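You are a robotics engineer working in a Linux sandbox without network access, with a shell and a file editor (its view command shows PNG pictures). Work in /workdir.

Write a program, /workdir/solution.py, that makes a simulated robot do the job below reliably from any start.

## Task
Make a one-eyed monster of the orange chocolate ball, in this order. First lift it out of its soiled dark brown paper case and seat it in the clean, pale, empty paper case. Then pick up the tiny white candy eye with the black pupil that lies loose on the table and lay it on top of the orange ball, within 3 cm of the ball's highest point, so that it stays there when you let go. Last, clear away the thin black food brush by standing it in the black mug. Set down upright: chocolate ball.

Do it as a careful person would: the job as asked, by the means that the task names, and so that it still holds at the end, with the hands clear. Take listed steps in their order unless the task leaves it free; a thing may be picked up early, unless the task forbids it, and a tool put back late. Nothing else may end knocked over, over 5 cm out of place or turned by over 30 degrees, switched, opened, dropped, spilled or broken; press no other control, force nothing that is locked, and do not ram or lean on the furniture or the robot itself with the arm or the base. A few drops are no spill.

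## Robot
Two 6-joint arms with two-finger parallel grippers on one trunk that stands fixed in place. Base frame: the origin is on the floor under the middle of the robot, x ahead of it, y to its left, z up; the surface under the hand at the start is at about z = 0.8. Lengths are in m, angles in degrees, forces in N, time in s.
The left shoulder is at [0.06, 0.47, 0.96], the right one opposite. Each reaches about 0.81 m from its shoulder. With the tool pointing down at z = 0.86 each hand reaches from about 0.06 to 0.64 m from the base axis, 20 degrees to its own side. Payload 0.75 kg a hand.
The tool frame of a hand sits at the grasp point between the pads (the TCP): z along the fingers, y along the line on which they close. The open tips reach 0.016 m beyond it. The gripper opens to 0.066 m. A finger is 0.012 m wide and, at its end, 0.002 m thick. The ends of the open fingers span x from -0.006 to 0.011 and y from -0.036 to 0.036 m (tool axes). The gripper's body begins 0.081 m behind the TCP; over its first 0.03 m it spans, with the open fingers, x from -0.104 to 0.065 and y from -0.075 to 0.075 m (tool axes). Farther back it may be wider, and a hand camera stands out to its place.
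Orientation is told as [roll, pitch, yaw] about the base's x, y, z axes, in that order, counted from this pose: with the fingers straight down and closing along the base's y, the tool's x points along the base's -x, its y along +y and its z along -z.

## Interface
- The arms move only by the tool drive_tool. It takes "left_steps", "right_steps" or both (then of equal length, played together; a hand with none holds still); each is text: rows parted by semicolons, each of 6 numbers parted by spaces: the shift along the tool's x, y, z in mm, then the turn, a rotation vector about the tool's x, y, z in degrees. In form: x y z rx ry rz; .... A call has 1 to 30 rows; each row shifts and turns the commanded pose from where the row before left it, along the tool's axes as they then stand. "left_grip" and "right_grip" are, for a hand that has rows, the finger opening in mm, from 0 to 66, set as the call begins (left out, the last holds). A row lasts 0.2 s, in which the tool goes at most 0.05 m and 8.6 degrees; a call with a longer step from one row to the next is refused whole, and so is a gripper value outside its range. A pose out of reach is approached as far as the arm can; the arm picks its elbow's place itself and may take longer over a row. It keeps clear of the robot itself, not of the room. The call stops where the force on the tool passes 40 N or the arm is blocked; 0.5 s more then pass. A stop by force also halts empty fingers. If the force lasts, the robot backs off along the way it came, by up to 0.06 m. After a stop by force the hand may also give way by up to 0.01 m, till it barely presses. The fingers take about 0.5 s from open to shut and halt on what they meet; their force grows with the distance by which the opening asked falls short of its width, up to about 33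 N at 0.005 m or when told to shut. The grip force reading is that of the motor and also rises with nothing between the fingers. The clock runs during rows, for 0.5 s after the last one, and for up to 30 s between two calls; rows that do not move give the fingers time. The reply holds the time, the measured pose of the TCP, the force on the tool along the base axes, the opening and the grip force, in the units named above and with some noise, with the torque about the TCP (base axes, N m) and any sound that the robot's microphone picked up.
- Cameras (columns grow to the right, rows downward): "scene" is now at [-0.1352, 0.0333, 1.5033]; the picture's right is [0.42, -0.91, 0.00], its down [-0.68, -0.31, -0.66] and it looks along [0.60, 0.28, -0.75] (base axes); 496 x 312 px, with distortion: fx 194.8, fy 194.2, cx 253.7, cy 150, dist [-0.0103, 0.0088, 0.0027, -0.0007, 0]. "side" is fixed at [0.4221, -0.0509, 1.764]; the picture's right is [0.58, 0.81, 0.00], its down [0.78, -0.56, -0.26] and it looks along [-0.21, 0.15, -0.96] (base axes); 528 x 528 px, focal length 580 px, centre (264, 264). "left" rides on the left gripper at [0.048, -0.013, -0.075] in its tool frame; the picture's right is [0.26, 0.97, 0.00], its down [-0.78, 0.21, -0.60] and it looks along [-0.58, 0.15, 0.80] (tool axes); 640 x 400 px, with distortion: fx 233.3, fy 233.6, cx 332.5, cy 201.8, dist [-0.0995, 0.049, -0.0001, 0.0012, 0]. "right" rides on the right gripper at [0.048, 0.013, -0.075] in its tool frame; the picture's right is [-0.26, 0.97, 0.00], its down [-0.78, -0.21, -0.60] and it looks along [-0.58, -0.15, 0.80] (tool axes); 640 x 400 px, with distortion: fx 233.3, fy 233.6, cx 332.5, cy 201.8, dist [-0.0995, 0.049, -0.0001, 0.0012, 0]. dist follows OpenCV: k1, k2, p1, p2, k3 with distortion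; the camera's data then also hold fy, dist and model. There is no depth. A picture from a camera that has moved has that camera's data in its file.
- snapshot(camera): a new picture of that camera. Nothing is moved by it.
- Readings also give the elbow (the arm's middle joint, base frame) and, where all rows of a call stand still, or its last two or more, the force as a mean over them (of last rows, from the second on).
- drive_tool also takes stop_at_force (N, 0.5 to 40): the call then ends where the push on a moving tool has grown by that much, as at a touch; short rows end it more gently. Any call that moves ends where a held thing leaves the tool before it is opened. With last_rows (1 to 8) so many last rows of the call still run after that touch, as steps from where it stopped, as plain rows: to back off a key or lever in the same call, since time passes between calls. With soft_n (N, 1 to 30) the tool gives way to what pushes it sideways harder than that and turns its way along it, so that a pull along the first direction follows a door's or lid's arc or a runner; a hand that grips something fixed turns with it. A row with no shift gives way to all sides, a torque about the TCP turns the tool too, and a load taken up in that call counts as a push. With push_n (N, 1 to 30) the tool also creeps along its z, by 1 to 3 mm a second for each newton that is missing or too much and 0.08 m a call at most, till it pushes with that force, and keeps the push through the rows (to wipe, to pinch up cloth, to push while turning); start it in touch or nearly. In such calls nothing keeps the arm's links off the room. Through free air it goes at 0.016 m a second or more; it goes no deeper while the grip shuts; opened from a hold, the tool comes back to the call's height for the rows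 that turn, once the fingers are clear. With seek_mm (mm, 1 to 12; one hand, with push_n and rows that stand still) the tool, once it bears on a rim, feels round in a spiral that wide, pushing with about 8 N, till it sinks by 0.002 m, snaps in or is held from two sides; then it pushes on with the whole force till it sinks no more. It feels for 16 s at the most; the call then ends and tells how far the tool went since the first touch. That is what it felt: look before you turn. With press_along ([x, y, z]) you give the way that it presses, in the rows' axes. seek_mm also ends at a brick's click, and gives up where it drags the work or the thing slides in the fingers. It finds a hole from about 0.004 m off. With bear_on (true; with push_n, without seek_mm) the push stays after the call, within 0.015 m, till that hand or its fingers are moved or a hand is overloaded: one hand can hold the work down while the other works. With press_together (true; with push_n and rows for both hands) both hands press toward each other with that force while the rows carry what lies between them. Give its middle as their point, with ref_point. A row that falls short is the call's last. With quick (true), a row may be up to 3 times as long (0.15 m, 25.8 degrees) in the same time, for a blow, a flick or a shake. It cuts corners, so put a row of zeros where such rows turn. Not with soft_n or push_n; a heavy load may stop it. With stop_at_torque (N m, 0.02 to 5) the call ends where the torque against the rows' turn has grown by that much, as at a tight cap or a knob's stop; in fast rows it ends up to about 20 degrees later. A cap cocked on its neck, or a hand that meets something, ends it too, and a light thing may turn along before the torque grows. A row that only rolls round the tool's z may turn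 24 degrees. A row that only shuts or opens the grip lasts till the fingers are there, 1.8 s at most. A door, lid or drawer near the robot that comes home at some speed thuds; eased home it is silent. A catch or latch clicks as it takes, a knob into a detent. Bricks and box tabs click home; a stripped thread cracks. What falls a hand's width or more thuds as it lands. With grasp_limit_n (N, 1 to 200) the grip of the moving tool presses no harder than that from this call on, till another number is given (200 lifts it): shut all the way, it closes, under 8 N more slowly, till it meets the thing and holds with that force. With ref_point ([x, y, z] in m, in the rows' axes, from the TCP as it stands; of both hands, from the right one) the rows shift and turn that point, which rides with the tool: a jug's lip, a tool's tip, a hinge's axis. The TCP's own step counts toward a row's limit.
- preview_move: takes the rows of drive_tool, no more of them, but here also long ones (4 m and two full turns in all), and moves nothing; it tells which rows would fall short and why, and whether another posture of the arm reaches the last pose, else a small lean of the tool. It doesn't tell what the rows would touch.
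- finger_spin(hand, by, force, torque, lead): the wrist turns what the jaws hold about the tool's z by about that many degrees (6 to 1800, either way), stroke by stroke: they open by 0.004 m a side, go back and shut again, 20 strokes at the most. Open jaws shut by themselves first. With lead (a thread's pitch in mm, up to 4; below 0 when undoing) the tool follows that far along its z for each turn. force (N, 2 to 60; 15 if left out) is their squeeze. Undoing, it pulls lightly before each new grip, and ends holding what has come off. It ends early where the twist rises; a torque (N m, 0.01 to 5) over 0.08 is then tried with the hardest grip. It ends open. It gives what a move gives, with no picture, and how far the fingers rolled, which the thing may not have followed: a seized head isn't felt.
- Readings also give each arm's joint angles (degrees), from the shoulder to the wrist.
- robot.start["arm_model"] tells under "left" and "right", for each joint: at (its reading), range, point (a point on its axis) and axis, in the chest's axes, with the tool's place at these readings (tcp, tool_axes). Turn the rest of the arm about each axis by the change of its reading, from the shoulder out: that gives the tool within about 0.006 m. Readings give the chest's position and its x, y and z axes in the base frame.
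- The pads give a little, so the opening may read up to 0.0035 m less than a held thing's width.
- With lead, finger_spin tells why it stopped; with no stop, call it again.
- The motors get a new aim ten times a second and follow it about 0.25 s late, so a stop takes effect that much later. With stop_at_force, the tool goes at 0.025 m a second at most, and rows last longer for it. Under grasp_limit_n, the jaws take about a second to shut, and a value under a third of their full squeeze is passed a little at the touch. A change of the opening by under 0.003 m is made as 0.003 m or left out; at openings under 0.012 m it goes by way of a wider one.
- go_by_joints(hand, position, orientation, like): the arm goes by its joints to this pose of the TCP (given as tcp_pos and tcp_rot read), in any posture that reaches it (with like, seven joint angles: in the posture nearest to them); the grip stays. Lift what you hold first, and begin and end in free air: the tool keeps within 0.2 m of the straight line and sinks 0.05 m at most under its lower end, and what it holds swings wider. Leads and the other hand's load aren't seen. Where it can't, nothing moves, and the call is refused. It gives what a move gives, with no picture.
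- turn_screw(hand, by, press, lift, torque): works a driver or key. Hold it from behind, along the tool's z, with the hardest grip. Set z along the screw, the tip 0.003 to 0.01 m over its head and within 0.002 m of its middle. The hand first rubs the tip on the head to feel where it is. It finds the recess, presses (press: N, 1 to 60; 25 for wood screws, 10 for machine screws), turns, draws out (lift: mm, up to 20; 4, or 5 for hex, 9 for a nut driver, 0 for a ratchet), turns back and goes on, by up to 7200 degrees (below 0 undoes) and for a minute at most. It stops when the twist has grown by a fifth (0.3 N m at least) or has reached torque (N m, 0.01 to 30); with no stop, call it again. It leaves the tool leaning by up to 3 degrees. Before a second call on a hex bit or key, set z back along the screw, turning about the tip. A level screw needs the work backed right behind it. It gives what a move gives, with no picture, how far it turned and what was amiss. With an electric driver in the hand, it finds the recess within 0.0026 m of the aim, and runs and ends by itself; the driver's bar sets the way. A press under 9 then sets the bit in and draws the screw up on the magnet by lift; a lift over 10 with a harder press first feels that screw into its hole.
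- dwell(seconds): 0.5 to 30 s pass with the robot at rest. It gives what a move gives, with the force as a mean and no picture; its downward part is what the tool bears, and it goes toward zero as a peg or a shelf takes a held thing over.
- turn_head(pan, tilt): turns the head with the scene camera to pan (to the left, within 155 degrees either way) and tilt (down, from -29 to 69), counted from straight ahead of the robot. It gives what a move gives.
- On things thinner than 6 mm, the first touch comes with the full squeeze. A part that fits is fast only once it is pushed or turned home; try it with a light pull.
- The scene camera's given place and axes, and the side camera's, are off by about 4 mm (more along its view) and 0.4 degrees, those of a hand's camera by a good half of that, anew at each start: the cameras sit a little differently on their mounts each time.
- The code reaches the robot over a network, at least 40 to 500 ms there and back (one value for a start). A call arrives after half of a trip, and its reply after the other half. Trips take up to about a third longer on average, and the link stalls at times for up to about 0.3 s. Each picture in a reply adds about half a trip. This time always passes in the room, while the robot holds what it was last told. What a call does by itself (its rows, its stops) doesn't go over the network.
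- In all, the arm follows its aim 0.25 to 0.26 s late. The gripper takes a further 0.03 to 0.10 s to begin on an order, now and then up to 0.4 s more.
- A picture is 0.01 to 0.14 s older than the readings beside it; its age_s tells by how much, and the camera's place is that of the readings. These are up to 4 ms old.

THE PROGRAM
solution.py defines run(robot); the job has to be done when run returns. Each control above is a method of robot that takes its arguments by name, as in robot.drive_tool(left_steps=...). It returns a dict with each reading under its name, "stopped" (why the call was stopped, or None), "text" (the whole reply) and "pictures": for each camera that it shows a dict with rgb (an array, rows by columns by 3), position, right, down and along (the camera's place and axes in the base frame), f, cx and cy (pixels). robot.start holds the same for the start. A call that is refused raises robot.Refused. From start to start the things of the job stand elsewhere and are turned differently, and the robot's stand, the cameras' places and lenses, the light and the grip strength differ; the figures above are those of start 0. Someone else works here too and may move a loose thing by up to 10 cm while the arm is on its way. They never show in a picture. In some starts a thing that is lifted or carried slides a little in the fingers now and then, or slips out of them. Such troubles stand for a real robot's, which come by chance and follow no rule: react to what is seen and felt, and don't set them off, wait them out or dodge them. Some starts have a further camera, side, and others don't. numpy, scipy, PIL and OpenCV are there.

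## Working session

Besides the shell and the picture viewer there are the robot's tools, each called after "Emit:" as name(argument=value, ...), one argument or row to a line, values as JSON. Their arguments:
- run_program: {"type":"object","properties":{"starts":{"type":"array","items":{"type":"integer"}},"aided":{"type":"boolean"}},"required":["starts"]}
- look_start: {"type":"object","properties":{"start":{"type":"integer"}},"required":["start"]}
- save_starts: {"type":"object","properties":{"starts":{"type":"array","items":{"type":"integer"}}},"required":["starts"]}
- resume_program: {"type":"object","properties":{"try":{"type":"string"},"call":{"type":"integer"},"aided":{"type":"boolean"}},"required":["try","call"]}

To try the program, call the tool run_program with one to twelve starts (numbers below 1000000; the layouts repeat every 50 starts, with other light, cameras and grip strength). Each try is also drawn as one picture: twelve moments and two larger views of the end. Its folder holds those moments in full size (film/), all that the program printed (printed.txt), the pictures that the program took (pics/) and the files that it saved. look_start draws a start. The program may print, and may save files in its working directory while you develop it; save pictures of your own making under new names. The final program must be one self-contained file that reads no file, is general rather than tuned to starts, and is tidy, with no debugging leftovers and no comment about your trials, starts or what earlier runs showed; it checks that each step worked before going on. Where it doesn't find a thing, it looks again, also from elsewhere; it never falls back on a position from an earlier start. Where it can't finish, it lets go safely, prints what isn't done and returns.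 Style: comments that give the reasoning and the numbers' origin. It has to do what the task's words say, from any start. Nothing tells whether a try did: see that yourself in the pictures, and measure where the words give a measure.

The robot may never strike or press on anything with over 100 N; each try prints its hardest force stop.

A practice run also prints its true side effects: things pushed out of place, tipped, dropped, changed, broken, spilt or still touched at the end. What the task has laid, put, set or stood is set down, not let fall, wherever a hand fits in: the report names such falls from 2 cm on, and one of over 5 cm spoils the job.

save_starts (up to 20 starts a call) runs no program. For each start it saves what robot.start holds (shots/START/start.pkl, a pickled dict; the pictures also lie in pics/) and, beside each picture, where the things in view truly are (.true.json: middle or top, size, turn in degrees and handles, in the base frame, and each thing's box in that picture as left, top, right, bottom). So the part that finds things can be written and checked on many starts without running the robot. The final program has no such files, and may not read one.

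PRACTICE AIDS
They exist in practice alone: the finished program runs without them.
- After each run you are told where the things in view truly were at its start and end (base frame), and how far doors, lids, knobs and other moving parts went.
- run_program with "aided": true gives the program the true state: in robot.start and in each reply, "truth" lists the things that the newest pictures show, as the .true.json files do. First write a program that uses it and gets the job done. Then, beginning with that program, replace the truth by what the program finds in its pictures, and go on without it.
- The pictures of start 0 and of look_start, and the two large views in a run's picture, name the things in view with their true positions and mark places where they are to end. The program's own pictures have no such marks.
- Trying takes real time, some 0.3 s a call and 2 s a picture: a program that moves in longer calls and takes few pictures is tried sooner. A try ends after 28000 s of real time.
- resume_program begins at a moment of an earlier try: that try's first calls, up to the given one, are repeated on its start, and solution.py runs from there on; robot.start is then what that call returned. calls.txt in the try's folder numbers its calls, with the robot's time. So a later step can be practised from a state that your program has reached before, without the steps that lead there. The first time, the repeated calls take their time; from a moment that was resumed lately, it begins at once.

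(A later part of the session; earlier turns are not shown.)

```bash
cd /workdir; cat src/i_job.py
```

```text
# ---------------------------------------------------------------- the job

AJAR = 24           # mm; the opening for the eye and the brush leaves 7 mm of play on either side
BRUSH_GRIP = 0.035  # from its upper end: the fingers then stay 20 mm above the mug's rim
BRUSH_LEAN = np.radians(22)     # in the mug, where it then has 17 mm of play all round


def ball_grasp(ball, tool):
    """The tips reach 6.5 mm past the ball's middle; any deeper, they would meet the case's wall."""
    return ball + tool @ [-0.001, 0, 0.0065]


def flat_grasp(base, tool):
    """The tips' lowest corners are level with a flat thing's base, just short of its middle."""
    return base - np.sign(-tool[2, 0]) * TIP_HALF * tool[:, 0] * [0.5, 0.5, 1]


class Job(Worker):
    """The three steps. Each has a check that goes by a fresh picture."""

    def plan_transfer(self, start, end, grasp, mm, name):
        """The arm, the lean and the two tool axes for taking a thing from start to end.

        The same lean at both ends keeps the thing upright; a small one leaves the hand more room.
        """
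        options = []
        for arm, lean in itertools.product(self.arms, np.radians(range(10, 60, 5))):
            pick, put = (self.room.best_yaw(arm, place, lean, grasp, mm, [name]) for place in (start, end))
            options.append((min(pick[0], put[0]) - 0.6 * lean, arm, lean, pick[1], put[1]))
        merit, arm, lean, pick, put = best(options)
        print("# plan", name, arm.side, np.degrees(lean), merit)  # DEV
        if merit < -5:
            raise Trouble("neither hand can take the %s to its place" % name)
        return arm, lean, pick, put

    def inspect(self, arm, name, tip, tool, mm):
        """Measure a thing from where the hand stands off before it goes to tip."""
        self.hover(arm, stand_off(tip, tool), tool)
        if arm.mm != mm:
            arm.grip(mm)
        place = self.measure(name, arm.look())
        self.watch_mug()
        return place

    def deliver(self, name, go_to, find):
        """Take the held thing to another, and follow if that has been moved meanwhile.

        go_to brings the hand to the noted place and returns the tool axes for it; find gives
        the place that the hand's camera shows there, or None.
        """
        room, hold = self.room, self.hold
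        for _ in range(4):
            before = room.at[name]
            tool = go_to(before)
            self.check_hold()
            place = find(before)
            if place is not None and apart(place, before) < MOVED:
                return place, tool
            if place is None:
                place = self.sight(name, self.head_view())
            if place is None:       # the arm may hide it from the head
                self.hover(hold.arm, hold.tip + 0.045 * UP, hold.tool)
                place = self.sight(name, self.head_view())
            if place is None:
                raise room.lose(name)
            room.note(name, place)
        raise room.lose(name)

    # ------------------------------------------------------------ the ball

    def move_ball(self):
        room = self.room
        seat = at_height(room.at["clean case"], BALL_Z)
        arm, lean, pick, put = self.plan_transfer(room.at["ball"], seat, ball_grasp, FULL_OPEN, "ball")
        self.inspect(arm, "clean case", ball_grasp(seat, put), put, FULL_OPEN)
        ball = self.inspect(arm, "ball", ball_grasp(room.at["ball"], pick), pick, FULL_OPEN)
        # 20 mm higher the jaws have 4 mm of play, and the ball's size gives its distance to 1 mm.
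        arm.slide(ball_grasp(ball, pick) + 0.02 * UP, pick, within=0.0015)
        tip = ball_grasp(self.measure("ball", arm.look()), pick)
        arm.slide(tip + 0.018 * UP, pick, within=0.001)
        arm.slide(tip, pick, step=0.004, free=False)
        print("# miss", 1000 * (tip - arm.pose()[0]) @ pick)  # DEV
        arm.look()  # DEV
        if np.linalg.norm(tip - arm.pose()[0]) > 0.005:
            raise Trouble("the fingers haven't got round the ball")
        self.pick_up(arm, "ball", BALL_SQUEEZE, (0.058, 0.0655), np.empty((0, 3)))
        room.seat = None

        def in_hand(view):
            """The ball's middle from the tips in tool axes; it may slide down between them."""
            tip, tool = arm.pose()
            way, share = fit_ball(view, tip - 0.005 * tool[:, 2] - view.place)
            held = (view.place + way - tip) @ tool
            if share < 0.3 or np.linalg.norm(held) > 0.02:
                raise Trouble("the ball isn't between the fingers")
            view.hide(view.place + way, BALL_R)
            print("# in hand", 1000 * held, arm.opening, arm.squeeze)  # DEV
            arm.load = held + BALL_R * np.vstack([-UP, 0.7 * (circle(8) - UP), circle(8)]) @ tool
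            return held

        def go_to(case):
            # The ball is carried low, 14 mm above the rims, so that a slip is a short fall.
            _, tool = room.best_yaw(arm, at_height(case, BALL_Z), lean, ball_grasp, FULL_OPEN)
            self.hover(arm, at_height(case, BALL_Z + 0.042) - tool @ held, tool)
            return tool

        def find(case):
            view = arm.look()
            held[:] = in_hand(view)
            rhythm, place = find_pleats(view, case)
            print("# pleats", rhythm, 1000 * (place - case))  # DEV
            # Half a rim is good to 3 mm; within that, the earlier look at all of it counts.
            return None if rhythm < PLEATED else case if apart(place, case) < 0.003 else place

        held = in_hand(arm.look())
        case, put = self.deliver("clean case", go_to, find)
        room.note("clean case", case)
        seat = at_height(case, BALL_Z)
        arm.slide(seat + 0.016 * UP - put @ held, put, step=0.008, within=0.003)
        if not arm.lower(seat - put @ in_hand(arm.look()), put):
            raise Trouble("the ball meets nothing to rest on")
        view = arm.look()
        view.hide(seat, BALL_R)
        print("# pleats", find_pleats(view, case))  # DEV
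        if find_pleats(view, case)[0] < PLEATED:
            raise room.lose("clean case")
        self.let_go(seat)

    def ball_is_seated(self):
        room = self.room
        if room.seat != "clean case" and "clean case" in room.on_spot(room.at["ball"]):
            view = self.view_of(room.at["ball"], 0.18)
            ball = self.measure("ball", view)
            view.hide(ball, BALL_R)
            rhythm, case = find_pleats(view, ball)
            print("# seated", rhythm, 1000 * (case - ball), ball[2])  # DEV
            # The case leaves the ball 4 mm of play; on its wall the ball would lie higher.
            if rhythm < PLEATED or apart(case, ball) > 0.008:
                raise room.lose("clean case")
            room.seat = "clean case"
        return room.seat == "clean case"

    # ------------------------------------------------------------ the eye

    def place_eye(self):
        room = self.room
        eye = at_height(room.at["eye"], TABLE)
        arm, lean, pick, _ = self.plan_transfer(eye, room.at["ball"] + BALL_R * UP, flat_grasp, AJAR, "eye")
        eye = at_height(self.inspect(arm, "eye", flat_grasp(eye, pick), pick, AJAR), TABLE)
        arm.slide(flat_grasp(eye, pick) + 0.012 * UP, pick, within=0.0015)
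        eye = at_height(self.measure("eye", arm.look()), TABLE)
        for _ in range(4):
            tip = flat_grasp(eye, pick)
            arm.slide(tip + 0.008 * UP, pick, within=0.0015)
            if not arm.lower(tip, pick):
                raise Trouble("the fingers don't meet the table")
            # The touch tells the table's height as this arm reads it, and so the eye's distance.
            floor = eye[2] + arm.pose()[0][2] - tip[2]
            pupils = find_pupils(arm.look(), around(eye, MOVED), floor + EYE_H, wary=False)
            if not pupils:
                raise room.lose("eye")
            eye = at_height(pupils[0][1], floor)
            miss = (flat_grasp(eye, pick) - arm.pose()[0]) @ pick
            print("# eye miss", 1000 * miss, 1000 * floor, pupils[0][0])  # DEV
            # The tips are 9.7 mm long; across, the jaws centre the eye by themselves.
            if abs(miss[0]) < 0.0025 and abs(miss[1]) < 0.0045:
                break
            arm.rise(0.008)
        else:
            raise Trouble("the fingers don't come down on either side of the eye")
        held = (eye - arm.pose()[0]) @ arm.pose()[1] * [1, 0, 1]
        self.pick_up(arm, "eye", EYE_SQUEEZE, (0.0075, 0.012), held[None])

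        def go_to(ball):
            top = ball + BALL_R * UP
            _, tool = room.best_yaw(arm, top, lean, flat_grasp, AJAR)
            self.hover(arm, top + 0.016 * UP - tool @ held, tool)
            return tool

        ball, put = self.deliver("ball", go_to, lambda _: self.sight("ball", arm.look()))
        room.note("ball", ball)
        # Fingers that touch the ball would rock it as they open, and it would throw the eye off
        # as it rocks back. So they stop 3 mm short, more than the ball's height may be off.
        tip = ball + (BALL_R + 0.003) * UP - put @ held
        for _ in range(4):
            arm.slide(tip, put, step=0.005, free=False)
            print("# over ball", 1000 * (arm.pose()[0] - tip))  # DEV
            if abs(arm.pose()[0][2] - tip[2]) < 0.002 and apart(arm.pose()[0], tip) < 0.004:
                break
        self.check_hold()
        print("# release", 1000 * (arm.pose()[0] - tip))  # DEV
        self.let_go(ball + (BALL_R + EYE_H) * UP)

    def eye_is_on_ball(self):
        room = self.room
        if "eye" not in room.on_spot(room.at["ball"]):
            return False
        for turns in ((0, -30, 30), (-45, 45)):
            view = self.view_of(room.at["ball"], 0.2, turns)
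            top = self.measure("ball", view) + BALL_R * UP
            # The task allows 30 mm, but over 15 mm off the slope would be too steep to trust.
            pupils = find_pupils(view, around(top, 0.018), top[2] + EYE_H, wary=False)
            print("# eye on ball", [(score, 1000 * (place - top)) for score, place in pupils])  # DEV
            if pupils:
                return True
        raise room.lose("eye")

    # ------------------------------------------------------------ the brush

    def plan_standing(self, arm, ends, mug):
        """(merit, tip, tool) at which a brush, given by its ends in the hand, stands in the mug."""
        way = unit(ends[1] - ends[0])
        pitch = np.arctan2(way[0], way[2])
        points, options = hand_points(AJAR / 1000), []
        for turn in range(-180, 180, 15):
            # Leaning from the hand, the brush tips out of the jaws and onto the rim by itself.
            tool = attitude(arm.bearing(mug) + np.radians(turn), pitch - np.sign(pitch) * BRUSH_LEAN)
            down = tool @ way
            foot = at_height(mug + down * (MUG_Z - MUG_FLOOR) / 2 / -down[2], MUG_FLOOR)
            tip = foot - tool @ ends[1]
            poses = [(tip, tool), (tip + 0.115 * UP, tool), (stand_off(tip, tool), tool)]
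            options.append((self.room.merit(arm, poses, points, ["brush"]) - abs(turn) / 500, tip, tool))
        return best(options)

    def stow_brush(self):
        room, options = self.room, []
        mug = self.measure("mug", self.view_of(room.at["mug"]))

        def grasp(ends, tool, along=BRUSH_GRIP):
            return flat_grasp(at_height(ends[0] + along * unit(ends[1] - ends[0]), TABLE), tool)

        # The hand may face along the brush or against it. The bristles belong on top (order 1).
        for arm, order, facing, lean in itertools.product(self.arms, (1, -1), (1, -1), range(0, 50, 10)):
            ends = room.at["brush"][::order]
            way = facing * (ends[1] - ends[0])
            pick = attitude(np.arctan2(way[1], way[0]), np.radians(facing * lean))
            tip = grasp(ends, pick)
            poses = approach(tip, pick) + [(stand_off(grasp(ends, pick, 0.015), pick), pick)]
            merit = room.merit(arm, poses, hand_points(AJAR / 1000), ["brush"])
            if merit > -5:
                merit = min(merit, self.plan_standing(arm, (ends - tip) @ pick, room.at["mug"])[0])
                options.append((merit + 0.3 * order + 0.05 * facing - abs(lean - 20) / 200, arm, order, pick, facing, lean))
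        if not options or best(options)[0] < -5:
            raise Trouble("neither hand can take the brush to the mug")
        merit, arm, order, pick, facing, lean = best(options)
        print("# plan brush", arm.side, merit, order, facing, lean)  # DEV

        # The look is aimed nearer to the end than the grasp, so that no finger hides that end.
        ends = self.inspect(arm, "brush", grasp(room.at["brush"][::order], pick, 0.015), pick, AJAR)[::order]
        arm.slide(grasp(ends, pick) + 0.012 * UP, pick, within=0.002)
        shift = brush_nearby(arm.look(), ends[0] + BRUSH_GRIP * unit(ends[1] - ends[0]), unit(ends[1] - ends[0]))
        if shift is None:
            raise room.lose("brush")
        ends = ends + shift
        if not arm.lower(grasp(ends, pick), pick):
            raise Trouble("the fingers don't meet the table")
        ends = (ends - grasp(ends, pick)) @ pick
        arm.look()  # DEV
        self.pick_up(arm, "brush", BRUSH_SQUEEZE, (0.002, 0.008), np.linspace(*ends, 12))
        merit, tip, put = self.plan_standing(arm, ends, mug)
        print("# plan standing", merit)  # DEV
        if merit < -5:
            raise Trouble("this hand can't stand the brush in the mug")
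        self.hover(arm, tip + 0.115 * UP, put)
        self.check_hold()
        self.watch_mug()
        arm.slide(tip + 0.015 * UP, put)
        self.check_hold()
        arm.lower(tip, put)
        self.watch_mug()
        self.let_go(None)
        room.at["standing brush"] = mug + 0.04 * UP

    def brush_is_in_mug(self):
        room = self.room
        if "standing brush" not in room.at:
            return False
        for turns in ((0, -30, 30), (-45, 45)):
            view = self.view_of(room.at["mug"], 0.22, turns)
            dark = standing_brush(view, self.measure("mug", view))
            print("# brush in mug", dark)  # DEV
            if dark > 0.31:     # the brush is 0.4 to 0.7 darker, the edge of a shadow up to a quarter
                return True
        del room.at["standing brush"]
        room.lost["brush"] = room.at["mug"]
        raise Trouble("the brush doesn't show in the mug")

    # ------------------------------------------------------------ all of it

    def achieve(self, step, check, needs):
        """Try a step until its check passes; needs names the things whose places it goes by."""
        for attempt in range(8):
            self.room.whim = min(0.12 * max(attempt - 1, 0), 0.4)
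            try:
                if self.troubled:
                    self.recover()
                    self.troubled = False
                for name in needs:
                    if name in self.room.lost and not self.search(name):
                        print("The %s is nowhere to be seen." % name)
                        return False
                if check():
                    return True
                step()
            except (Trouble, self.robot.Refused) as trouble:
                print("Trouble:", trouble)
                self.troubled = True
        return False


BALL_SQUEEZE, EYE_SQUEEZE, BRUSH_SQUEEZE = 16, 8, 20
PLEATED = 0.3


def run(robot):
    job = Job(robot)
    job.survey()
    steps = [(job.move_ball, job.ball_is_seated, ("mug", "ball", "clean case")),
             (job.place_eye, job.eye_is_on_ball, ("mug", "ball", "eye")),
             (job.stow_brush, job.brush_is_in_mug, ("mug", "brush"))]
    for step in steps:
        if not job.achieve(*step):
            print("Not done:", step[0].__name__)
            break
    job.recover()
    robot.snapshot(camera="scene")  # DEV
```

```bash
cd /workdir; cat src/g_room.py src/f1_ball.py src/f2_eye.py; cat build.sh dev.sh src/z_dev.py; cat sm.py lg.py pw.py hv.py allv.py t42.py x2.py
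```

```text
# ---------------------------------------------------------------- keeping clear

def hand_points(opening):
    """Points on the gripper's skin, from its tips in tool axes, at most 25 mm apart."""
    fingers = finger_corners(opening, (0.0, 0.006, 0.013, 0.022, 0.035, 0.055, 0.08)).reshape(-1, 3)
    # The body's stated box, continued back to the wrist, and the camera that stands out from it.
    box = itertools.product(np.linspace(-0.104, 0.065, 8), np.linspace(-0.075, 0.075, 7),
                            (-0.081, -0.105, -0.13, -0.155))
    camera = itertools.product((0.048, 0.065), (-0.035, 0.0, 0.035), (-0.068,))
    return np.vstack([fingers, np.array(list(box) + list(camera)) - TIP])


def stand_off(tip, tool):
    """Where a hand waits and looks before it goes to tip: drawn back till it is above the mug."""
    return tip - tool[:, 2] * max(0.07, (SAFE_Z - tip[2]) / -tool[2, 2])


def approach(tip, tool):
    """The poses that a grasp passes through: on the way in, at the thing, and lifting it."""
    far = stand_off(tip, tool)
    return [(place, tool) for place in (far, (far + tip) / 2, tip, tip + 0.045 * UP)]


class Room:
    """Where the things were last seen, and how near a hand comes to them."""

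    # Each thing as upright posts under its noted place: their radius, and a padding all round.
    SHAPES = {"ball": (0, BALL_R), "soiled case": (CASE_R + 0.001, 0), "mug": (MUG_R, 0),
              "clean case": (CASE_R + 0.001, 0), "eye": (EYE_R, 0), "brush": (0, 0.004),
              "standing brush": (0.065, 0)}

    def __init__(self):
        self.at = {}                        # by name: a middle, or the two ends of the brush
        self.lost = {}                      # by name: where to begin the search
        self.front = ZONE[0]                # x of the table's front edge
        self.seat = None                    # the case that the ball is known to sit in
        self.whim = 0.0                     # chance in the merits, so that a retry goes another way
        self.dice = np.random.default_rng(0)
        self.handle = np.ones(36, bool)     # the directions in which the mug's handle may lie

    def note(self, name, place):
        if name == "mug" and (name not in self.at or apart(place, self.at[name]) > MOVED):
            self.handle[:] = True
        self.at[name] = place
        self.lost.pop(name, None)
        if name == "ball" and self.seat:
            self.at[self.seat] = at_height(place, CASE_Z)

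    def lose(self, name):
        self.lost[name] = middle_of(self.at.pop(name))
        return Trouble("the %s isn't where it was" % name)

    def on_spot(self, place):
        """The things that stand on one spot, as the ball and its case do."""
        return [name for name, spot in self.at.items() if apart(spot, place) < 0.015]

    def posts(self, without):
        """Rows of x, y, top, radius, padding."""
        posts = [(*spot, *self.SHAPES[name]) for name, place in self.at.items() if name not in without
                 for spot in (np.linspace(*place, 24) if name == "brush" else [place])]
        if "mug" in self.at:
            posts += [(*spot[:2], TABLE + 0.066, 0, 0.02)
                      for spot in self.at["mug"] + 0.058 * circle(36)[self.handle]]
        return np.array(posts).reshape(-1, 5)

    def clearance(self, tip, tool, points, without=()):
        """The least gap between these points of a hand and the room, less what they may be off.

        That is 2 mm at the fingertips and grows by 3 degrees' worth with the distance from them.
        The last 15 mm of the fingers may come down on the table.
        """
        far = np.linalg.norm(points * [1, 0, 1], axis=1)
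        x, y, z = (tip + points @ tool.T).T
        gaps = np.minimum(np.where(far > 0.015, z - TABLE, 1),
                          np.maximum(BACK_X - x, z - BACK_Z))
        posts = self.posts(without)
        if len(posts):
            aside = np.hypot(x[:, None] - posts[:, 0], y[:, None] - posts[:, 1]) - posts[:, 3]
            above = z[:, None] - posts[:, 2]
            outside = np.hypot(np.maximum(aside, 0), np.maximum(above, 0))
            depth = np.minimum(np.maximum(aside, above), 0)
            gaps = np.minimum(gaps, (outside + depth - posts[:, 4]).min(1))
        return (gaps - 0.002 - 0.05 * far).min()

    def merit(self, arm, poses, points, without=()):
        """How well an arm can take all these poses: 1 with room to spare, -9 not at all.

        Enough to spare is 8 mm from the things and 8 degrees from the joints' limits. An elbow
        bent by under 45 degrees costs a little: friction then reads as nearly the 40 N of a stop.
        """
        merit, bend = 1.0, np.radians(45)
        for tip, tool in poses:
            q = arm.joints(tip, tool)
            if q is None:
                return -9.0
            gap = self.clearance(tip, tool, points, without)
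            if gap < -0.002:    # margins and all, the gripper's body is smaller than its box
                return -9.0
            merit = min(merit, arm.leeway(q) / np.radians(8), gap / 0.008)
            bend = min(bend, q[2] - arm.chain.straight)
        return merit - (45 - np.degrees(bend)) / 80 + self.whim * self.dice.random()

    def best_yaw(self, arm, place, lean, grasp, mm, without=()):
        """(merit, tool axes) of the best way to turn a hand for a grasp at this lean and opening.

        grasp gives the fingertips' place for the thing's place and the tool axes.
        """
        points, without = hand_points(mm / 1000), self.on_spot(place) + list(without)
        tools = {turn: attitude(arm.bearing(place) + np.radians(turn), lean) for turn in range(-60, 61, 10)}
        return best((self.merit(arm, approach(grasp(place, tool), tool), points, without)
                     - abs(turn) / 500, tool) for turn, tool in tools.items())


# ---------------------------------------------------------------- finding the ball

def orange(rgb, share=0.47):
    """The ball's colour: the wood has over half as much green as red, and twice this much blue."""
    red, green, blue = np.moveaxis(rgb, -1, 0)
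    return (green < share * red) & (blue < 0.16 * red) & (red > 70)


def fit_ball(view, way):
    """Fit a sphere to the outline near where way (from the camera) puts it.

    Returns the corrected way and the share of the whole outline that was seen and fits.
    """
    turns = np.linspace(0, 2 * np.pi, 120, endpoint=False)
    for slack in (0.3, 0.12, 0.05):
        axis, size = unit(way), np.arcsin(min(BALL_R / np.linalg.norm(way), 0.7))
        first = unit(np.cross(axis, view.axes[:, 1]))
        out = np.outer(np.cos(turns), first) + np.outer(np.sin(turns), np.cross(axis, first))
        reach = slack * size * view.f + 5       # px; an edge is up to 5 px wide
        angles = size + np.arange(-reach, reach, 0.25) / view.f
        points = view.place + np.cos(angles)[:, None] * axis + np.sin(angles)[:, None] * out[:, None]
        profiles = view.sample(view.rgb, points)
        redness = profiles @ [1.0, -1.0, -1.0]
        drop = (redness[:, :-20] - redness[:, 20:]) * orange(profiles[:, :-20])
        starts = drop.argmax(1)
        edges = angles[0] + 0.25 * half_way(profiles, starts, 20) / view.f
        rays = np.cos(edges)[:, None] * axis + np.sin(edges)[:, None] * out
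        rays = rays[(drop.max(1) > 25) & view.shows(view.place + rays)]
        if len(rays) < 20:
            return way, 0.0

        def misses(way):
            size = np.arcsin(min(BALL_R / np.linalg.norm(way), 0.7))
            return (np.arccos(np.clip(rays @ unit(way), -1, 1)) - size) * view.f

        way = least_squares(misses, way, loss="cauchy", f_scale=0.5, x_scale=0.001).x
    return way, np.sum(np.abs(misses(way)) < 0.8) / len(turns)


def ball_guesses(view):
    """Ways from the camera to where balls would fill the widest orange patches.

    A brown thing behind the ball may merge with it, so a narrower range of hues is tried too.
    """
    for share in (0.47, 0.37):
        mask = (orange(blur(view.rgb, 0.7), share) * view.free).astype(np.uint8)
        outlines = cv2.findContours(cv2.morphologyEx(mask, cv2.MORPH_OPEN, disc(2)), cv2.RETR_EXTERNAL,
                                    cv2.CHAIN_APPROX_NONE)[0]
        for outline in sorted(outlines, key=cv2.contourArea)[-3:]:
            patch = cv2.fillPoly(np.zeros_like(mask), [outline], 1)     # with its highlights
            if patch.sum() > 80:
                rays = view.rays(np.argwhere(patch)[::3, ::-1])
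                axis = unit(rays.mean(0))
                # A disc's radius is the root of twice its mean squared distance from the middle.
                size = np.sqrt(2 * np.mean(np.arccos(np.clip(rays @ axis, -1, 1)) ** 2))
                yield axis * BALL_R / np.sin(size)


def find_balls(view, zone=ZONE):
    """Orange balls on the table as (share of the outline that fits, middle), the clearest first."""
    balls = []
    guesses = [np.array([np.mean(zone[:2]), np.mean(zone[2:]), BALL_Z]) - view.place]
    for guess in guesses + list(ball_guesses(view)):
        way, share = fit_ball(view, guess)
        middle, far = view.place + way, np.linalg.norm(way)
        # The size tells the distance to a tenth; from afar the known height tells it better.
        if share > 0.35 and abs(middle[2] - BALL_Z) < 0.1 * far:
            if far > 0.22:
                middle = view.place + way * (BALL_Z - view.place[2]) / way[2]
            if in_zone(middle, zone):
                balls.append((share, middle))
    return sorted(balls, key=lambda ball: -ball[0])


# ---------------------------------------------------------------- finding the eye

def find_pupils(view, zone=ZONE, z=TABLE + EYE_H, wary=True):
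    """Small dark dots at height z as (clearness, place), the clearest first.

    In this light the white of the eye looks just like the wood, so only the pupil stands out.
    A dot is clear if it is much darker than the darkest spot on a ring round it, and that spot
    little darker than the ring's mean: lines, crossings of the lace and knots all fail at this.
    Where the eye is known to be, there is no need to be wary of the second part, which the edge
    of a finger's shadow would spoil.
    """
    step = 0.0005
    grid = level_grid(zone, z, step)
    plan, valid = view.plan(view.grey, grid)
    plan = blur(plan, 0.0006 / step) * valid
    kernel = ring(0.0042 / step)
    darkest = cv2.erode(plan, kernel, borderValue=0)
    mean = cv2.filter2D(plan, -1, kernel / kernel.sum()) + 1
    clearness = (darkest - plan - wary * (mean - darkest)) / mean
    # A pupil has to be 3 px across, and on something light: shadows take away up to two thirds.
    clearness *= valid & (np.linalg.norm(grid - view.place, axis=-1) < view.f * PUPIL_R / 1.4)
    clearness *= mean > 0.22 * view.wood()
    dots = []
    for r, c in peaks(clearness, 0.14, 10):
        window = np.s_[r - 7:r + 8, c - 7:c + 8]
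        weight = np.maximum(darkest[r, c] + plan[r, c] - 2 * plan[window], 0) * disc(7)
        place = np.tensordot(weight, grid[window], 2) / weight.sum()
        # Threads that run outward from the dot, past where the white would end, count against it.
        dots.append((clearness[r, c] - 3 * wary * view.threads(place, 0.008), place))
    return sorted((dot for dot in dots if dot[0] > 0.14), key=lambda dot: -dot[0])


#!/bin/bash
# usage: build.sh [extra dev files]
cd /workdir
cat $(ls src/[a-y]_*.py src/[a-y][0-9]_*.py | LC_ALL=C sort) > lib.py
[ "$1" = lib ] || cat lib.py "$@" > solution.py
#!/bin/bash
# dev.sh [try call [experiment file]]
cd /workdir; ./build.sh src/z_dev.py $3
[ -n "$1" ] && sed -i "s/^RESUME = None/RESUME = ('$1', $2)/" solution.py
python -c "import ast;ast.parse(open('solution.py').read())"


RESUME = None
EXP = None
JOBS = []
_init = Worker.__init__
def _init2(self, robot):
    _init(self, robot); JOBS.append(self)
Worker.__init__ = _init2
class Done(BaseException): pass
_run = run
def run(robot):
    import pickle, traceback, sys
    log, old, start = [], [], robot.start
    if RESUME:
        start, old = pickle.load(open('/workdir/runs/%s/log.pkl' % RESUME[0], 'rb'))
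        old = old[:RESUME[1]]
    class W:
        Refused = robot.Refused
        def __getattr__(s, name):
            def call(**kw):
                if len(log) < len(old):
                    assert old[len(log)][0] == name, (len(log), name, old[len(log)][0])
                    log.append(old[len(log)]); return log[-1][2]
                if EXP and len(log) == len(old) and JOBS:
                    EXP(JOBS.pop()); raise Done
                try:
                    r = getattr(robot, name)(**kw)
                except robot.Refused as e:
                    log.append((name, kw, e.args)); raise
                log.append((name, kw, r)); return r
            return call
    W.start = start
    np.set_printoptions(precision=2, suppress=True, linewidth=200)
    class Out:
        fresh = True
        def write(s, t):
            if s.fresh and t.strip(): out.write('%3d ' % len(log))
            out.write(t); s.fresh = t.endswith('\n')
        def flush(s): pass
    out = open('out.txt', 'w'); so = sys.stdout; sys.stdout = Out()
    try:
        _run(W())
    except Done:
        pass
    finally:
        sys.stdout = so; out.close()
        pickle.dump((start, log), open('log.pkl', 'wb'))
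        print(''.join(l for l in open('out.txt') if l[4:5] != '#')[-700:])
# sm.py BATCH : compact verdicts from the logged truth
import sys,glob,pickle,re,numpy as np
for d in sorted(glob.glob('runs/%s_start*'%sys.argv[1]),key=lambda d:int(d.split('start')[1])):
    start,log=pickle.load(open(d+'/log.pkl','rb')); T={}; holds=[]; t0=None
    for name,kw,r in [('s',{},start)]+log:
        if not isinstance(r,dict): continue
        for t in r.get('truth',[]): T[t['name']]=t
        g=kw.get('left_grip',kw.get('right_grip'))
        if g==0 and t0 is None: t0=r['t']
        elif g and t0: holds.append(round(r['t']-t0)); t0=None
    out=open(d+'/out.txt').read(); s=''
    if 'chocolate bomb' in T:
        c=lambda n:np.array(T[n]['centre'])*1000
        s='ball %.0f tilt %.0f eye %.0f z%.0f tilt %.0f brush z%.0f'%(np.linalg.norm((c('chocolate bomb')-c('paper case'))[:2]),T['chocolate bomb']['tilt'],np.linalg.norm((c('chocolate bomb')-c('candy eye'))[:2]),c('candy eye')[2],T['candy eye']['tilt'],c('food brush')[2])
    print(d[9:],s,'holds',holds,'slide',[m for m in re.findall(r'in hand \[\s*\S+\s+\S+\s+([-\d.]+)',out)],'order',re.findall(r'plan brush \w+ \S+ (\S+)',out),'dark',[x[:4] for x in re.findall(r'in mug (\S+)',out)])
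import pickle,sys,numpy as np
np.set_printoptions(precision=1,suppress=True,linewidth=200)
start,log=pickle.load(open(f'runs/{sys.argv[1]}/log.pkl','rb'))
a=int(sys.argv[2]) if len(sys.argv)>2 else 0; b=int(sys.argv[3]) if len(sys.argv)>3 else 9999
last={}
names=['chocolate bomb','paper case','candy eye','food brush','mug','soiled paper case']
for n,(name,kw,r) in enumerate([('start',{},start)]+log):
    if not isinstance(r,dict): print(n,name,'REFUSED',r); continue
    ch=''
    for t in r.get('truth',[]):
        if t['name'] in names:
            c=np.r_[np.array(t['centre'])*1000,t['yaw'],t['tilt']]
            if t['name'] in last and np.abs(c-last[t['name']]).max()>0.5: ch+=' %s%s'%(t['name'][:9],c.astype(int))
            last[t['name']]=c
    if not a<=n<=b: continue
    if name=='snapshot':
        if ch: print(n,'  snap',ch)
        continue
    h='left' if 'left_steps' in kw or kw.get('hand')=='left' else 'right'
    if 't' in r: print(n,'%.1f'%r['t'],h[0],kw.get(h+'_steps','').count(';')+1,np.array(r[h+'_tcp_pos'])*1000,'F',np.array(r[h+'_contact_force']),'o %.1f'%(r[h+'_opening']*1000),r[h+'_finger_force'],kw.get(h+'_grip',''),(r['stopped'] or '')[:60],ch,r.get('sound',''))
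# pw.py cols width RUN:n,n,a-b ... : montage of logged pictures of several runs
import sys,pickle,numpy as np
from mont import mont
ims=[];lab=[]
for a in sys.argv[3:]:
    run,ns=a.split(':'); start,log=pickle.load(open(f'runs/{run}/log.pkl','rb'))
    for p in ns.split(','):
        for n in range(int(p.split('-')[0]),int(p.split('-')[-1])+1):
            if n<=len(log) and log[n-1][0]=='snapshot':
                ims.append(list(log[n-1][2]['pictures'].values())[0]['rgb']); lab.append(run.split('start')[1]+':%d'%n)
w=int(sys.argv[2]); mont(ims,'pics/a.png',int(sys.argv[1]),labels=lab,size=(w,w*5//8))
from offl import *
from allv import mug_axis
import copy
def hand_views():
    for v in pickle.load(open('/workdir/handviews.pkl','rb')):
        v=copy.copy(v); v.rgb=v.rgb.astype(np.float32); v.grey=v.rgb[...,0]+v.rgb[...,1]+10; v.tag='%s_%s:%d'%(v.run[1:3],v.run[9:],v.n); yield v
from offl import *
from common import load
def start_views(ss=range(40)):
    for s in ss:
        st,T=load(s)
        for c,p in st['pictures'].items():
            if c in('scene',):
                v=View(p); v.cam=c; v.n=0; v.run='s%d'%s; v.arm=None; v.truth=T; yield v
def run_views(runs):
    for run in runs:
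        V=None
        V,arms,start=views_of(run); T={t['name']:t for t in start.get('truth',[])}
        for v in V:
            T={**T,**v.truth}; v.truth=T; v.run=run; yield v
RUNS=['006_start1','006_start26','008_start3','008_start8','010_start1','012_start1','012_start3','012_start8']
def mug_axis(t): return at_height(np.array(t['centre'])-0.019*heading(np.radians(t['yaw'])),MUG_Z)
from allv import *
ims=[];lab=[];keep=[]
for run,n0,e in (('016_start19',135,[0.365,-0.02,0.803]),('016_start15',108,[0.412,-0.005,0.803]),('016_start13',96,[0.478,-0.057,0.803])):
  e=np.array(e); k=0
  for v in run_views([run]):
    if v.cam=='scene' or v.n<n0: continue
    d=np.linalg.norm(e-v.place)
    if v.shows(e[None])[0] and d<0.3 and k<(8 if '19' in run else 3):
        c=v.pixels(e); r=v.f*0.03/d; k+=1
        ims.append(cv2.getRectSubPix(v.rgb,(int(2*r),int(2*r)),tuple(map(float,c))).astype(np.uint8)); lab.append('%s:%d %.2f'%(run[-2:],v.n,d))
mont(ims,'pics/a.png',6,labels=lab,size=(250,250))
def EXP(job):
    arm = job.arms[1]
    D = np.degrees
    def show(t, q0):
        print(t, 'dq', D(arm.q - q0)[[1,2,4]], 'lag', D(arm.aim - arm.q)[[1,2,4]])
    base = arm.aim.copy()
    q0 = arm.q.copy(); arm.send([base] * 10); show('still', q0)
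    e = np.radians(np.eye(6)[1])
    for k in range(2):
        q0 = arm.q.copy(); arm.send([base - 0.6 * e, base] * 3 + [base] * 2); show('wiggle', q0)
    arm.rise(0.03)
    for sgn in (1, -1, 1):
        tip, tool = arm.pose()
        out = unit(at_height(tip - arm.chain.shoulder, 0))
        q0 = arm.q.copy(); arm.slide(tip + sgn * 0.004 * out); show('move', q0)
        base = arm.aim.copy(); s = 1 if (base - arm.q)[1] < -0.025 else -1
        q0 = arm.q.copy(); arm.send([base + s * 0.8 * e, base] * 3 + [base] * 2); show('wiggle', q0)
```

```bash
cd /workdir; cat src/f3_case.py src/f4_brush.py src/e_cal.py
```

```text
# ---------------------------------------------------------------- finding the clean case and the mug

def fit_circle(view, middle, radius, edges):
    """Fit a level circle to the places where edges(profiles) finds it along outward lines.

    Returns the middle, the share of the circle that shows, and the share that also fits.
    """
    out = circle(120)
    radii = radius + np.arange(-0.009, 0.0091, 0.00025)
    for _ in range(2):
        points = middle + out[:, None] * radii[:, None]
        shown = view.shows(points[:, ::18]).all(1)
        index, clear = edges(view.sample(view.rgb, points))
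        found = (middle + out * (radii[0] + 0.00025 * index)[:, None])[shown & clear]
        if len(found) < 15:
            return middle, shown.mean(), 0.0

        def misses(xy):
            return 1000 * (np.linalg.norm(found[:, :2] - xy, axis=1) - radius)

        middle = np.r_[least_squares(misses, middle[:2], loss="cauchy", x_scale=0.001).x, middle[2]]
    return middle, shown.mean(), np.sum(np.abs(misses(middle[:2])) < 2) / len(out)


def case_edges(profiles):
    """Going outward, the paper's shaded inside gives way to something at least a seventh lighter."""
    # The mean over five lines, two pleats, evens out the teeth of the rim.
    light = uniform_filter1d(profiles @ [0.0, 1.0, 1.5] + 10, 5, axis=0, mode="wrap")
    rise = np.log(light[:, 24:] / light[:, :-24])
    return half_way(light[..., None], rise.argmax(1), 24), rise.max(1) > 0.14


def find_cases(view, zone=ZONE):
    """Pale paper cases as (share of the rim that fits, middle of the rim), the clearest first."""
    step = 0.0015
    grid = level_grid(np.add(zone, [-0.05, 0.05, -0.05, 0.05]), CASE_Z, step)
    plan, valid = view.plan(np.log(view.rgb @ np.float32([0, 1, 1.5]) + 10), grid)
    slope = np.stack(np.gradient(blur(plan, 1.2, valid)), -1)
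    # Faint and strong edges get the same vote, for the circles that they run round.
    slope *= (valid / (np.linalg.norm(slope, axis=-1) + 0.03))[..., None]
    kernel = ring(CASE_R / step)
    outward = np.indices(kernel.shape) - len(kernel) // 2
    votes = sum(cv2.filter2D(slope[..., k], -1, outward[k] * kernel / (kernel.sum() * CASE_R / step))
                for k in (0, 1))
    cases = []
    for r, c in peaks(votes * in_zone(grid, zone).astype(np.float32), 0.12, 12)[:6]:
        middle, shown, fitting = fit_circle(view, grid[r, c], CASE_R, case_edges)
        if fitting < max(0.25, 0.6 * shown):
            continue
        inside = view.seen(view.rgb, middle + np.vstack([0.02 * circle(60), 0.03 * circle(60)]))
        outside = view.seen(view.rgb, middle + 0.048 * circle(60))
        # The paper keeps about 0.45 of the table's green and 0.35 of its blue. The soiled case
        # and the mug are far darker, the ball has no blue, and the lace is full of threads.
        red, green, blue = np.median(inside, 0) / np.percentile(outside, 70, 0)
        if 0.27 < green < 0.7 and 0.17 < blue < 0.9 * red and view.threads(middle, 0.025) < 0.07:
            cases.append((fitting, middle))
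    return sorted(cases, key=lambda case: -case[0])


def find_pleats(view, middle):
    """A case within 10 mm of middle, by the rhythm of its rim: (how well it keeps it, middle).

    This needs a close view, but only a third of the rim: the rest may be behind the ball.
    """
    middles = level_grid(np.repeat(middle[:2], 2) + [-0.01, 0.01, -0.01, 0.01], CASE_Z, 0.0007)
    beat = np.tile([1, 1j, -1, -1j], PLEATS)
    total = 0
    for radius in (CASE_R - 0.0015, CASE_R):
        points = middles[:, :, None] + radius * circle(4 * PLEATS)
        # Two pleats at a time give a phase; faint and strong ones get the same vote.
        phase = uniform_filter1d(np.log(view.sample(view.grey, points)) * beat, 8, mode="wrap")
        shown = uniform_filter1d(1.0 * view.shows(points), 8, mode="wrap") > 0.99
        total = total + np.mean(shown * phase / (np.abs(phase) + 0.015), -1) / 2
    peak = np.unravel_index(np.abs(total).argmax(), total.shape)
    return abs(total[peak]) / max(shown[peak].mean(), 0.35), middles[peak]


def find_mugs(view, zone=ZONE):
    """Dark mugs as (clearness, middle of the rim), the clearest first.

    The rim is lighter than some of what lies beside it and darker than the rest, so only the
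    direction of the edges counts; squaring the slope as a complex number drops its sign.
    """
    step = 0.001
    grid = level_grid(np.add(zone, [-0.05, 0.05, -0.05, 0.05]), MUG_Z, step)
    plan, valid = view.plan(np.log(view.rgb @ np.float32([0, 1, 1.5]) + 10), grid)
    slope = np.tensordot([1, 1j], np.gradient(blur(plan, 0.8, valid)), 1)
    strength = blur(np.abs(slope) ** 2, 1.5, valid) + 0.015 ** 2   # the wood's grain stays below this
    kernel = ring(RIM_R / step).astype(np.float32)
    outward = np.exp(2j * np.angle(np.tensordot([1, 1j], np.indices(kernel.shape) - len(kernel) // 2, 1)))
    votes = sum(cv2.filter2D(blur(part(slope ** 2), 1.5, valid) * valid / strength, -1, part(outward) * kernel)
                for part in (np.real, np.imag))
    votes /= np.maximum(cv2.filter2D(np.float32(valid), -1, kernel), 0.6 * kernel.sum())
    mugs, red = [], view.rgb[..., 0] / view.wood(view.rgb[..., 0])
    for r, c in peaks(blur(votes, 1) * in_zone(grid, zone), 0.42, 15):
        middle = grid[r, c]
        body = np.vstack([at_height(middle, z) + 0.025 * circle(12) for z in (TABLE + 0.02, TABLE + 0.05)])
        body, ground = (view.seen(red, part) for part in (body, at_height(middle, TABLE) + 0.07 * circle(36)))
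        # The inside keeps half of the table's red and the wall a quarter, but the ball 0.7.
        clearness = votes[r, c] - np.median(body)
        if (clearness > 0.22 and np.median(body) < 0.6 and np.percentile(ground, 75) > 0.65
                and view.threads(middle, 0.025) < 0.05):
            mugs.append((clearness, middle))
    return sorted(mugs, key=lambda mug: -mug[0])


def mug_contrast(view, mug):
    """How much darker the foot of a mug within 9 mm of this place is than the table round it.

    This serves when a hand hides the rim. It is not a number if the foot is hidden too.
    """
    facing = np.arctan2(*(view.place - mug)[1::-1]) + np.radians(np.arange(-90, 91, 15))
    wall = np.vstack([0.031 * heading(facing) + UP * z for z in (0.008, 0.025, 0.045)])
    ground = np.vstack([0.049 * heading(facing)] + [0.049 * heading(facing[::12]) + UP * z for z in (0.02, 0.04)])
    middles = level_grid(np.repeat(mug[:2], 2) + [-0.009, 0.01, -0.009, 0.01], TABLE, 0.003).reshape(-1, 1, 3)
    # The glaze keeps a quarter of the table's light, and a shadow over a half.
    light = np.clip(view.grey / view.wood(), 0.25, 0.55) / 0.3
    (outside, some), (inside, more) = ((view.sample(light, middles + part), view.shows(middles + part))
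                                       for part in (ground, wall))
    if min(some.mean(), more.mean()) < 0.5:
        return np.nan
    return np.max((outside * some).sum(1) / (some.sum(1) + 1e-6) - (inside * more).sum(1) / (more.sum(1) + 1e-6))


def handle_places(mug, view):
    """Which of 36 directions the mug's handle may lie in: all but those where the table shows."""
    arc = np.array([[0.06, 0.076], [0.072, 0.055], [0.064, 0.035]])     # from the axis, above the table
    points = at_height(mug, TABLE) + circle(36)[:, None] * arc[:, :1] + UP * arc[:, 1:]
    # The handle is 10 mm thick and each point may be 4 mm off, so look all round it.
    near = points[:, :, None] + 0.004 * np.vstack([np.eye(3), -np.eye(3)])
    light = (view.sample(view.grey, near) > 0.55 * view.wood()) & view.shows(near)
    return ~light.all(2).any(1)


# ---------------------------------------------------------------- finding the brush

def trace_brush(view, point, way):
    """Follow a dark line on the table from a point on it, both ways.

    Returns (length seen, [bristle end, handle end]), or None if it can't be the brush.
    """
    along, across = np.arange(-0.17, 0.17, 0.001), np.arange(-0.009, 0.0091, 0.0005)
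    for reach in (0.025, 0.06, 0.17):
        side = np.cross(UP, way)
        strip = point + along[:, None, None] * way + across[:, None] * side
        grey = uniform_filter1d(view.sample(view.grey, strip), 3, axis=0)
        shown = view.shows(strip)
        # A finger may hide the table on one side.
        ground = np.where(shown[:, ::36], np.c_[grey[:, :5].mean(1), grey[:, -5:].mean(1)], 999).min(1)
        open_table = shown[:, 10:27].all(1) & (0.3 * view.wood() < ground) & (ground < 999)
        dark = np.maximum(0.92 - grey / ground[:, None], 0) * shown
        width = dark.sum(1) * 0.5   # mm of black: 4 at the brush's waist, 1 at its point
        runs = label(binary_closing(open_table & (width > 0.7), np.ones(7)))[0]
        run = np.nonzero(runs == np.bincount(runs[150:190], np.minimum(runs[150:190], 1)).argmax())[0]
        fit = run[(np.abs(along[run]) < reach) & open_table[run] & (width[run] > 0.7)]
        if len(fit) < 20:
            return None
        centres = dark[fit] ** 2 @ across / (dark[fit] ** 2).sum(1)
        line = least_squares(lambda x: 1000 * (x[0] + x[1] * along[fit] - centres), [0, 0],
                             loss="cauchy", f_scale=0.5)
        point, way = point + side * line.x[0], unit(way + side * line.x[1])
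    length, waist = along[run[-1]] - along[run[0]], np.percentile(width[run], 75)
    # The lace's threads are thinner, bent, and swell by 2 mm wherever others cross them.
    swell = np.percentile(np.abs(np.diff(width[run[::4]])), 85)
    if not (0.062 < length < BRUSH_L + 0.015 and 2.4 < waist < 7 and swell < 0.8
            and np.percentile(np.abs(line.fun), 80) < 0.6):
        return None
    # An end is the brush's own if bare table follows it; else it is hidden or over the edge.
    own = [open_table[max(run[0] - 6, 0):run[0]].all(), open_table[run[-1]:run[-1] + 6].all()]
    if not any(own) or (all(own) and length < BRUSH_L - 0.025):
        return None
    middle = np.mean(np.array([along[run[0]] + BRUSH_L / 2, along[run[-1]] - BRUSH_L / 2])[own])
    # Near the bristles it has half the width of its waist, near the other end over 0.8 of it.
    stout = np.where(own, [width[run[8:25]].mean() / waist, width[run[-25:-8]].mean() / waist], 0.7)
    ends = point + np.outer(middle + np.array([-0.5, 0.5]) * BRUSH_L, way)
    return length, ends[np.argsort(stout)]


def find_brushes(view, zone=ZONE):
    """Thin, straight, black things on the table as (length seen, both ends), the longest first."""
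    step = 0.002
    grid = level_grid(zone, BRUSH_Z, step)
    plan, valid = view.plan(blur(view.grey, 1.0), grid)
    plan, cells = plan * valid, np.indices(plan.shape).astype(np.float32)
    best, ways = np.zeros_like(plan), np.zeros(plan.shape + (3,))
    for way in circle(72)[:36]:
        # A line is darker than the table 8 mm to both sides of it, over 44 mm of its length.
        shift = np.float32([-way[1], way[0]])[:, None, None] * 0.008 / step
        ground = np.minimum(*(cv2.remap(plan, *(cells + sign * shift)[::-1], cv2.INTER_LINEAR)
                              for sign in (-1, 1)))
        dark = np.clip(1 - plan / (ground + 1), -0.3, 1) * valid * (ground > 0.3 * view.wood())
        kernel = cv2.line(np.zeros((23, 23), np.float32), np.int32(11.5 - 11 * way[1::-1]),
                          np.int32(11.5 + 11 * way[1::-1]), 1)
        score = cv2.filter2D(dark, -1, kernel / kernel.sum())
        ways[score > best], best = way, np.maximum(score, best)
    traced = [trace_brush(view, grid[r, c], ways[r, c]) for r, c in peaks(best, 0.3, 15)[:6]]
    return sorted(filter(None, traced), key=lambda brush: -brush[0])


def brush_nearby(view, point, way):
    """The sideways shift, 10 mm at most, from a point to a dark line that runs this way, or None.

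    This serves when the fingers hide too much of the table for the brush to be traced.
    """
    side = np.cross(UP, way)
    shifts = np.arange(-0.01, 0.0101, 0.0005)[:, None] * side
    points = point + shifts[:, None] + np.linspace(-0.02, 0.02, 21)[:, None] * way
    dark = uniform_filter1d(np.percentile(view.darkness(points, 0.005 * side), 60, axis=1), 5)
    print("# brush nearby", dark.max(), 1000 * shifts[dark.argmax()])  # DEV
    return shifts[dark.argmax()] if dark.max() > 0.25 else None


def standing_brush(view, mug):
    """How dark, against its two sides, the darkest line is that leads from a mug's floor to its rim."""
    feet = level_grid(np.repeat(mug[:2], 2) + [-0.033, 0.034, -0.033, 0.034], MUG_FLOOR, 0.003).reshape(-1, 3)
    feet = feet[np.linalg.norm((feet - mug)[:, :2], axis=1) < 0.034, None]
    rests = mug + (RIM_R - 0.003) * circle(120)[:, None, None]
    points = feet + (rests - feet) * np.linspace(0.1, 0.85, 14)[:, None]
    aside = 0.005 * unit(np.cross(rests - feet, rests - view.place))
    # Only what shows well inside the mouth counts: the rim's own edge is a dark line too.
    rays = points - view.place
    inside = np.linalg.norm(view.place + rays * (MUG_Z - view.place[2]) / rays[..., 2:] - mug, axis=-1) < 0.032
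    # The part that sticks out may show against the mug's handle, so it merely has to be black.
    upper = rests + unit(rests - feet) * np.linspace(0.005, 0.025, 5)[:, None]
    black = np.median(view.sample(view.grey, upper), -1) < 0.3 * view.wood()
    across = np.sum((feet - mug) * (rests - mug), -1)[..., 0] < 0
    return np.max(across * black * np.median(view.darkness(points, aside) * inside, -1))


def table_front(view):
    """The x of the table's front edge, where the dark floor gives way to the wood."""
    grid = level_grid((ZONE[0] - 0.04, 0.36, -0.2, 0.3), TABLE, 0.002)
    light = np.percentile(view.sample(view.grey, grid), 60, axis=1)
    return grid[2 + np.argmax(light[4:] - light[:-4]), 0, 0]


# ---------------------------------------------------------------- calibration

def finger_outline(opening):
    """Points on the three edges that outline each fingertip, their directions and a point inside."""
    points, along, inside = [], [], []
    for side in (-1, 1):
        near = np.array([TIP_HALF, side * (opening / 2 + 0.00015), 0.0])
        far = near * [-1, 1, 1]
        edges = ((near, far - near, np.linspace(0.3, 0.7, 4)),
                 (far, 0.03 * np.array([-FLARE_FAR, side * FLARE_IN, -1]), np.linspace(0.15, 0.9, 10)),
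                 (near + [0, side * TIP_THICK, 0], 0.02 * np.array([FLARE_NEAR, side * FLARE_OUT, -1]),
                  np.linspace(0.2, 0.9, 10)))
        for first, direction, parts in edges:
            points += [first + direction * part for part in parts]
            along += [direction * 0.01] * len(parts)
            inside += [[0.002, side * (opening / 2 + 0.0015), -0.01]] * len(parts)
    return np.array(points), np.array(along), np.array(inside)


def calibrate_mount(arm, views):
    """Fit the camera's place on the hand to the outline of the black fingers in its pictures."""
    place, axes = arm.lens_place, arm.lens_axes
    spread = np.repeat([0.002, np.radians(0.2)], 3)     # the mount's stated error

    def seen(view, points, x):
        view.place, view.axes = place + x[:3] * spread[:3], rot(x[3:] * spread[3:]) @ axes
        return view.pixels(points)

    x = np.zeros(6)
    for reach in (18, 9, 5, 3):     # px; 18 covers three times the stated error
        found = []
        for view in views:
            points, along, inside = finger_outline(view.opening)
            pixels = seen(view, points, x)
            across = unit((seen(view, points + along, x) - pixels) @ [[0, 1], [-1, 0]])
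            across *= np.sign(((pixels - seen(view, inside, x)) * across).sum(1))[:, None]
            steps = np.arange(-reach - 3, reach + 3.1, 0.25)
            profiles = sample(view.rgb[..., 0], pixels[:, None] + across[:, None] * steps[:, None])
            # The edge is a rise out of black within 5 px; only bright backgrounds count.
            rise = (profiles[:, 20:] - profiles[:, :-20]) * (profiles[:, :-20] < 75)
            edge = steps[0] + 0.25 * half_way(profiles[..., None], rise.argmax(1), 20)
            good = rise.max(1) > 80
            found.append((view, points[good], (pixels + across * edge[:, None])[good], across[good]))

        def misses(x):
            return np.concatenate([0.3 * x] + [((seen(view, points, x) - pixels) * across).sum(1)
                                               for view, points, pixels, across in found])

        x = least_squares(misses, x, loss="soft_l1", f_scale=0.3).x
    fitting = np.sum(np.abs(misses(x)[6:]) < 0.7)
    if fitting < 40:
        raise Trouble("the %s fingertips don't show clearly in their camera" % arm.side)
    arm.lens_place, arm.lens_axes = place + x[:3] * spread[:3], rot(x[3:] * spread[3:]) @ axes
    for view in views:
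        arm.mount(view, view.q)
        arm.mask_fingers(view)


def table_matches(views, step, reach):
    """Spots of the table's pattern that two views share: (view, its ray, other view, its ray).

    The views are compared as seen from above, where they differ by little more than a shift
    of up to reach. Rays are in the cameras' own axes.
    """
    grid = level_grid((0.2, 0.76, -0.5, 0.6), TABLE, step)
    half, reach = 12, int(reach / step)
    plans = []
    for view in views:
        plan, valid = view.plan(np.log(view.grey), grid)
        ray = grid - view.place
        valid &= np.hypot(ray[..., 0], ray[..., 1]) < -1.7 * ray[..., 2]    # steeper than 30 degrees
        pattern = (blur(plan, 1.0, valid) - blur(plan, 5.0, valid)) * valid     # without the shadows
        plans.append((pattern, cv2.erode(valid.astype(np.uint8), np.ones((2 * half + 1,) * 2),
                                         borderValue=0)))
    matches = []
    for i, (pattern, valid) in enumerate(plans):
        corners = cv2.goodFeaturesToTrack(pattern, 120, 0.002, half, mask=valid, blockSize=9)
        for j, (other, other_valid) in enumerate(plans[:i] if corners is not None else []):
            other = np.pad(other, reach)
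            pairs = []
            for c, r in corners[:, 0].astype(int):
                if not other_valid[r, c]:
                    continue
                fit = cv2.matchTemplate(other[r - half:r + half + 2 * reach + 1,
                                              c - half:c + half + 2 * reach + 1],
                                        pattern[r - half:r + half + 1, c - half:c + half + 1],
                                        cv2.TM_CCOEFF_NORMED)
                _, best, _, (u, v) = cv2.minMaxLoc(fit)
                if best < 0.75 or not (0 < u < 2 * reach and 0 < v < 2 * reach):
                    continue
                # A parabola through the peak gives the fraction of a cell.
                shift = [k - reach + (a - b) / (2 * (a + b - 2 * best) - 1e-9) for k, a, b in
                         ((v, fit[v - 1, u], fit[v + 1, u]), (u, fit[v, u - 1], fit[v, u + 1]))]
                pairs.append([grid[r, c], grid[r, c] + np.r_[shift, 0] * step])
            matches += [(i, (a - views[i].place) @ views[i].axes, j,
                         (b - views[j].place) @ views[j].axes) for a, b in pairs]
    return [np.array(column) for column in zip(*matches)]


def calibrate_joints(arms, views):
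    """Find the joints' offsets at which all views agree on where the table's pattern lies.

    Returns the median disagreement that is left.
    """
    # What to expect: the wrists carry most of the stated 2 to 6 degrees, the tips some millimetres.
    spread = np.r_[np.radians([1, 1, 1, 3, 3, 3]), [0.002] * 3]

    def adopt(x):
        for arm, values in zip(arms, x.reshape(-1, 9) * spread):
            arm.offsets, arm.tip = values[:6], TIP + values[6:]
        for view in views:
            view.arm.mount(view, view.q)

    def spots(index, rays):
        places = np.array([view.place for view in views])[index]
        rays = np.einsum("nij,nj->ni", np.array([view.axes for view in views])[index], rays)
        return places[:, :2] + rays[:, :2] * (TABLE - places[:, 2:]) / rays[:, 2:]

    x = np.concatenate([np.r_[arm.offsets, arm.tip - TIP] / spread for arm in arms])
    # Six degrees at 0.4 m shift the pattern by 40 mm. Things that stand up from the table give
    # false matches, which the tightening loss leaves out.
    for step, reach, scales in ((0.002, 0.05, (8, 3, 1.5)), (0.002, 0.016, (2, 1)),
                                (0.001, 0.005, (0.5,))):
        matches = table_matches(views, step, reach)
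        if not matches or len(matches[0]) < 60:
            raise Trouble("the hand cameras share too little of the table's pattern")

        def misses(x):
            adopt(x)
            return 1000 * (spots(*matches[:2]) - spots(*matches[2:]))

        for scale in scales:
            for _ in range(3):
                weight = 1 / np.sqrt(scale ** 2 + (misses(x) ** 2).sum(1, keepdims=True))
                weight *= weight * scale
                x = least_squares(lambda x: np.r_[x, (misses(x) * weight).ravel()], x, max_nfev=4).x
        left = np.median(np.linalg.norm(misses(x), axis=1)) / 1000
    return left
```

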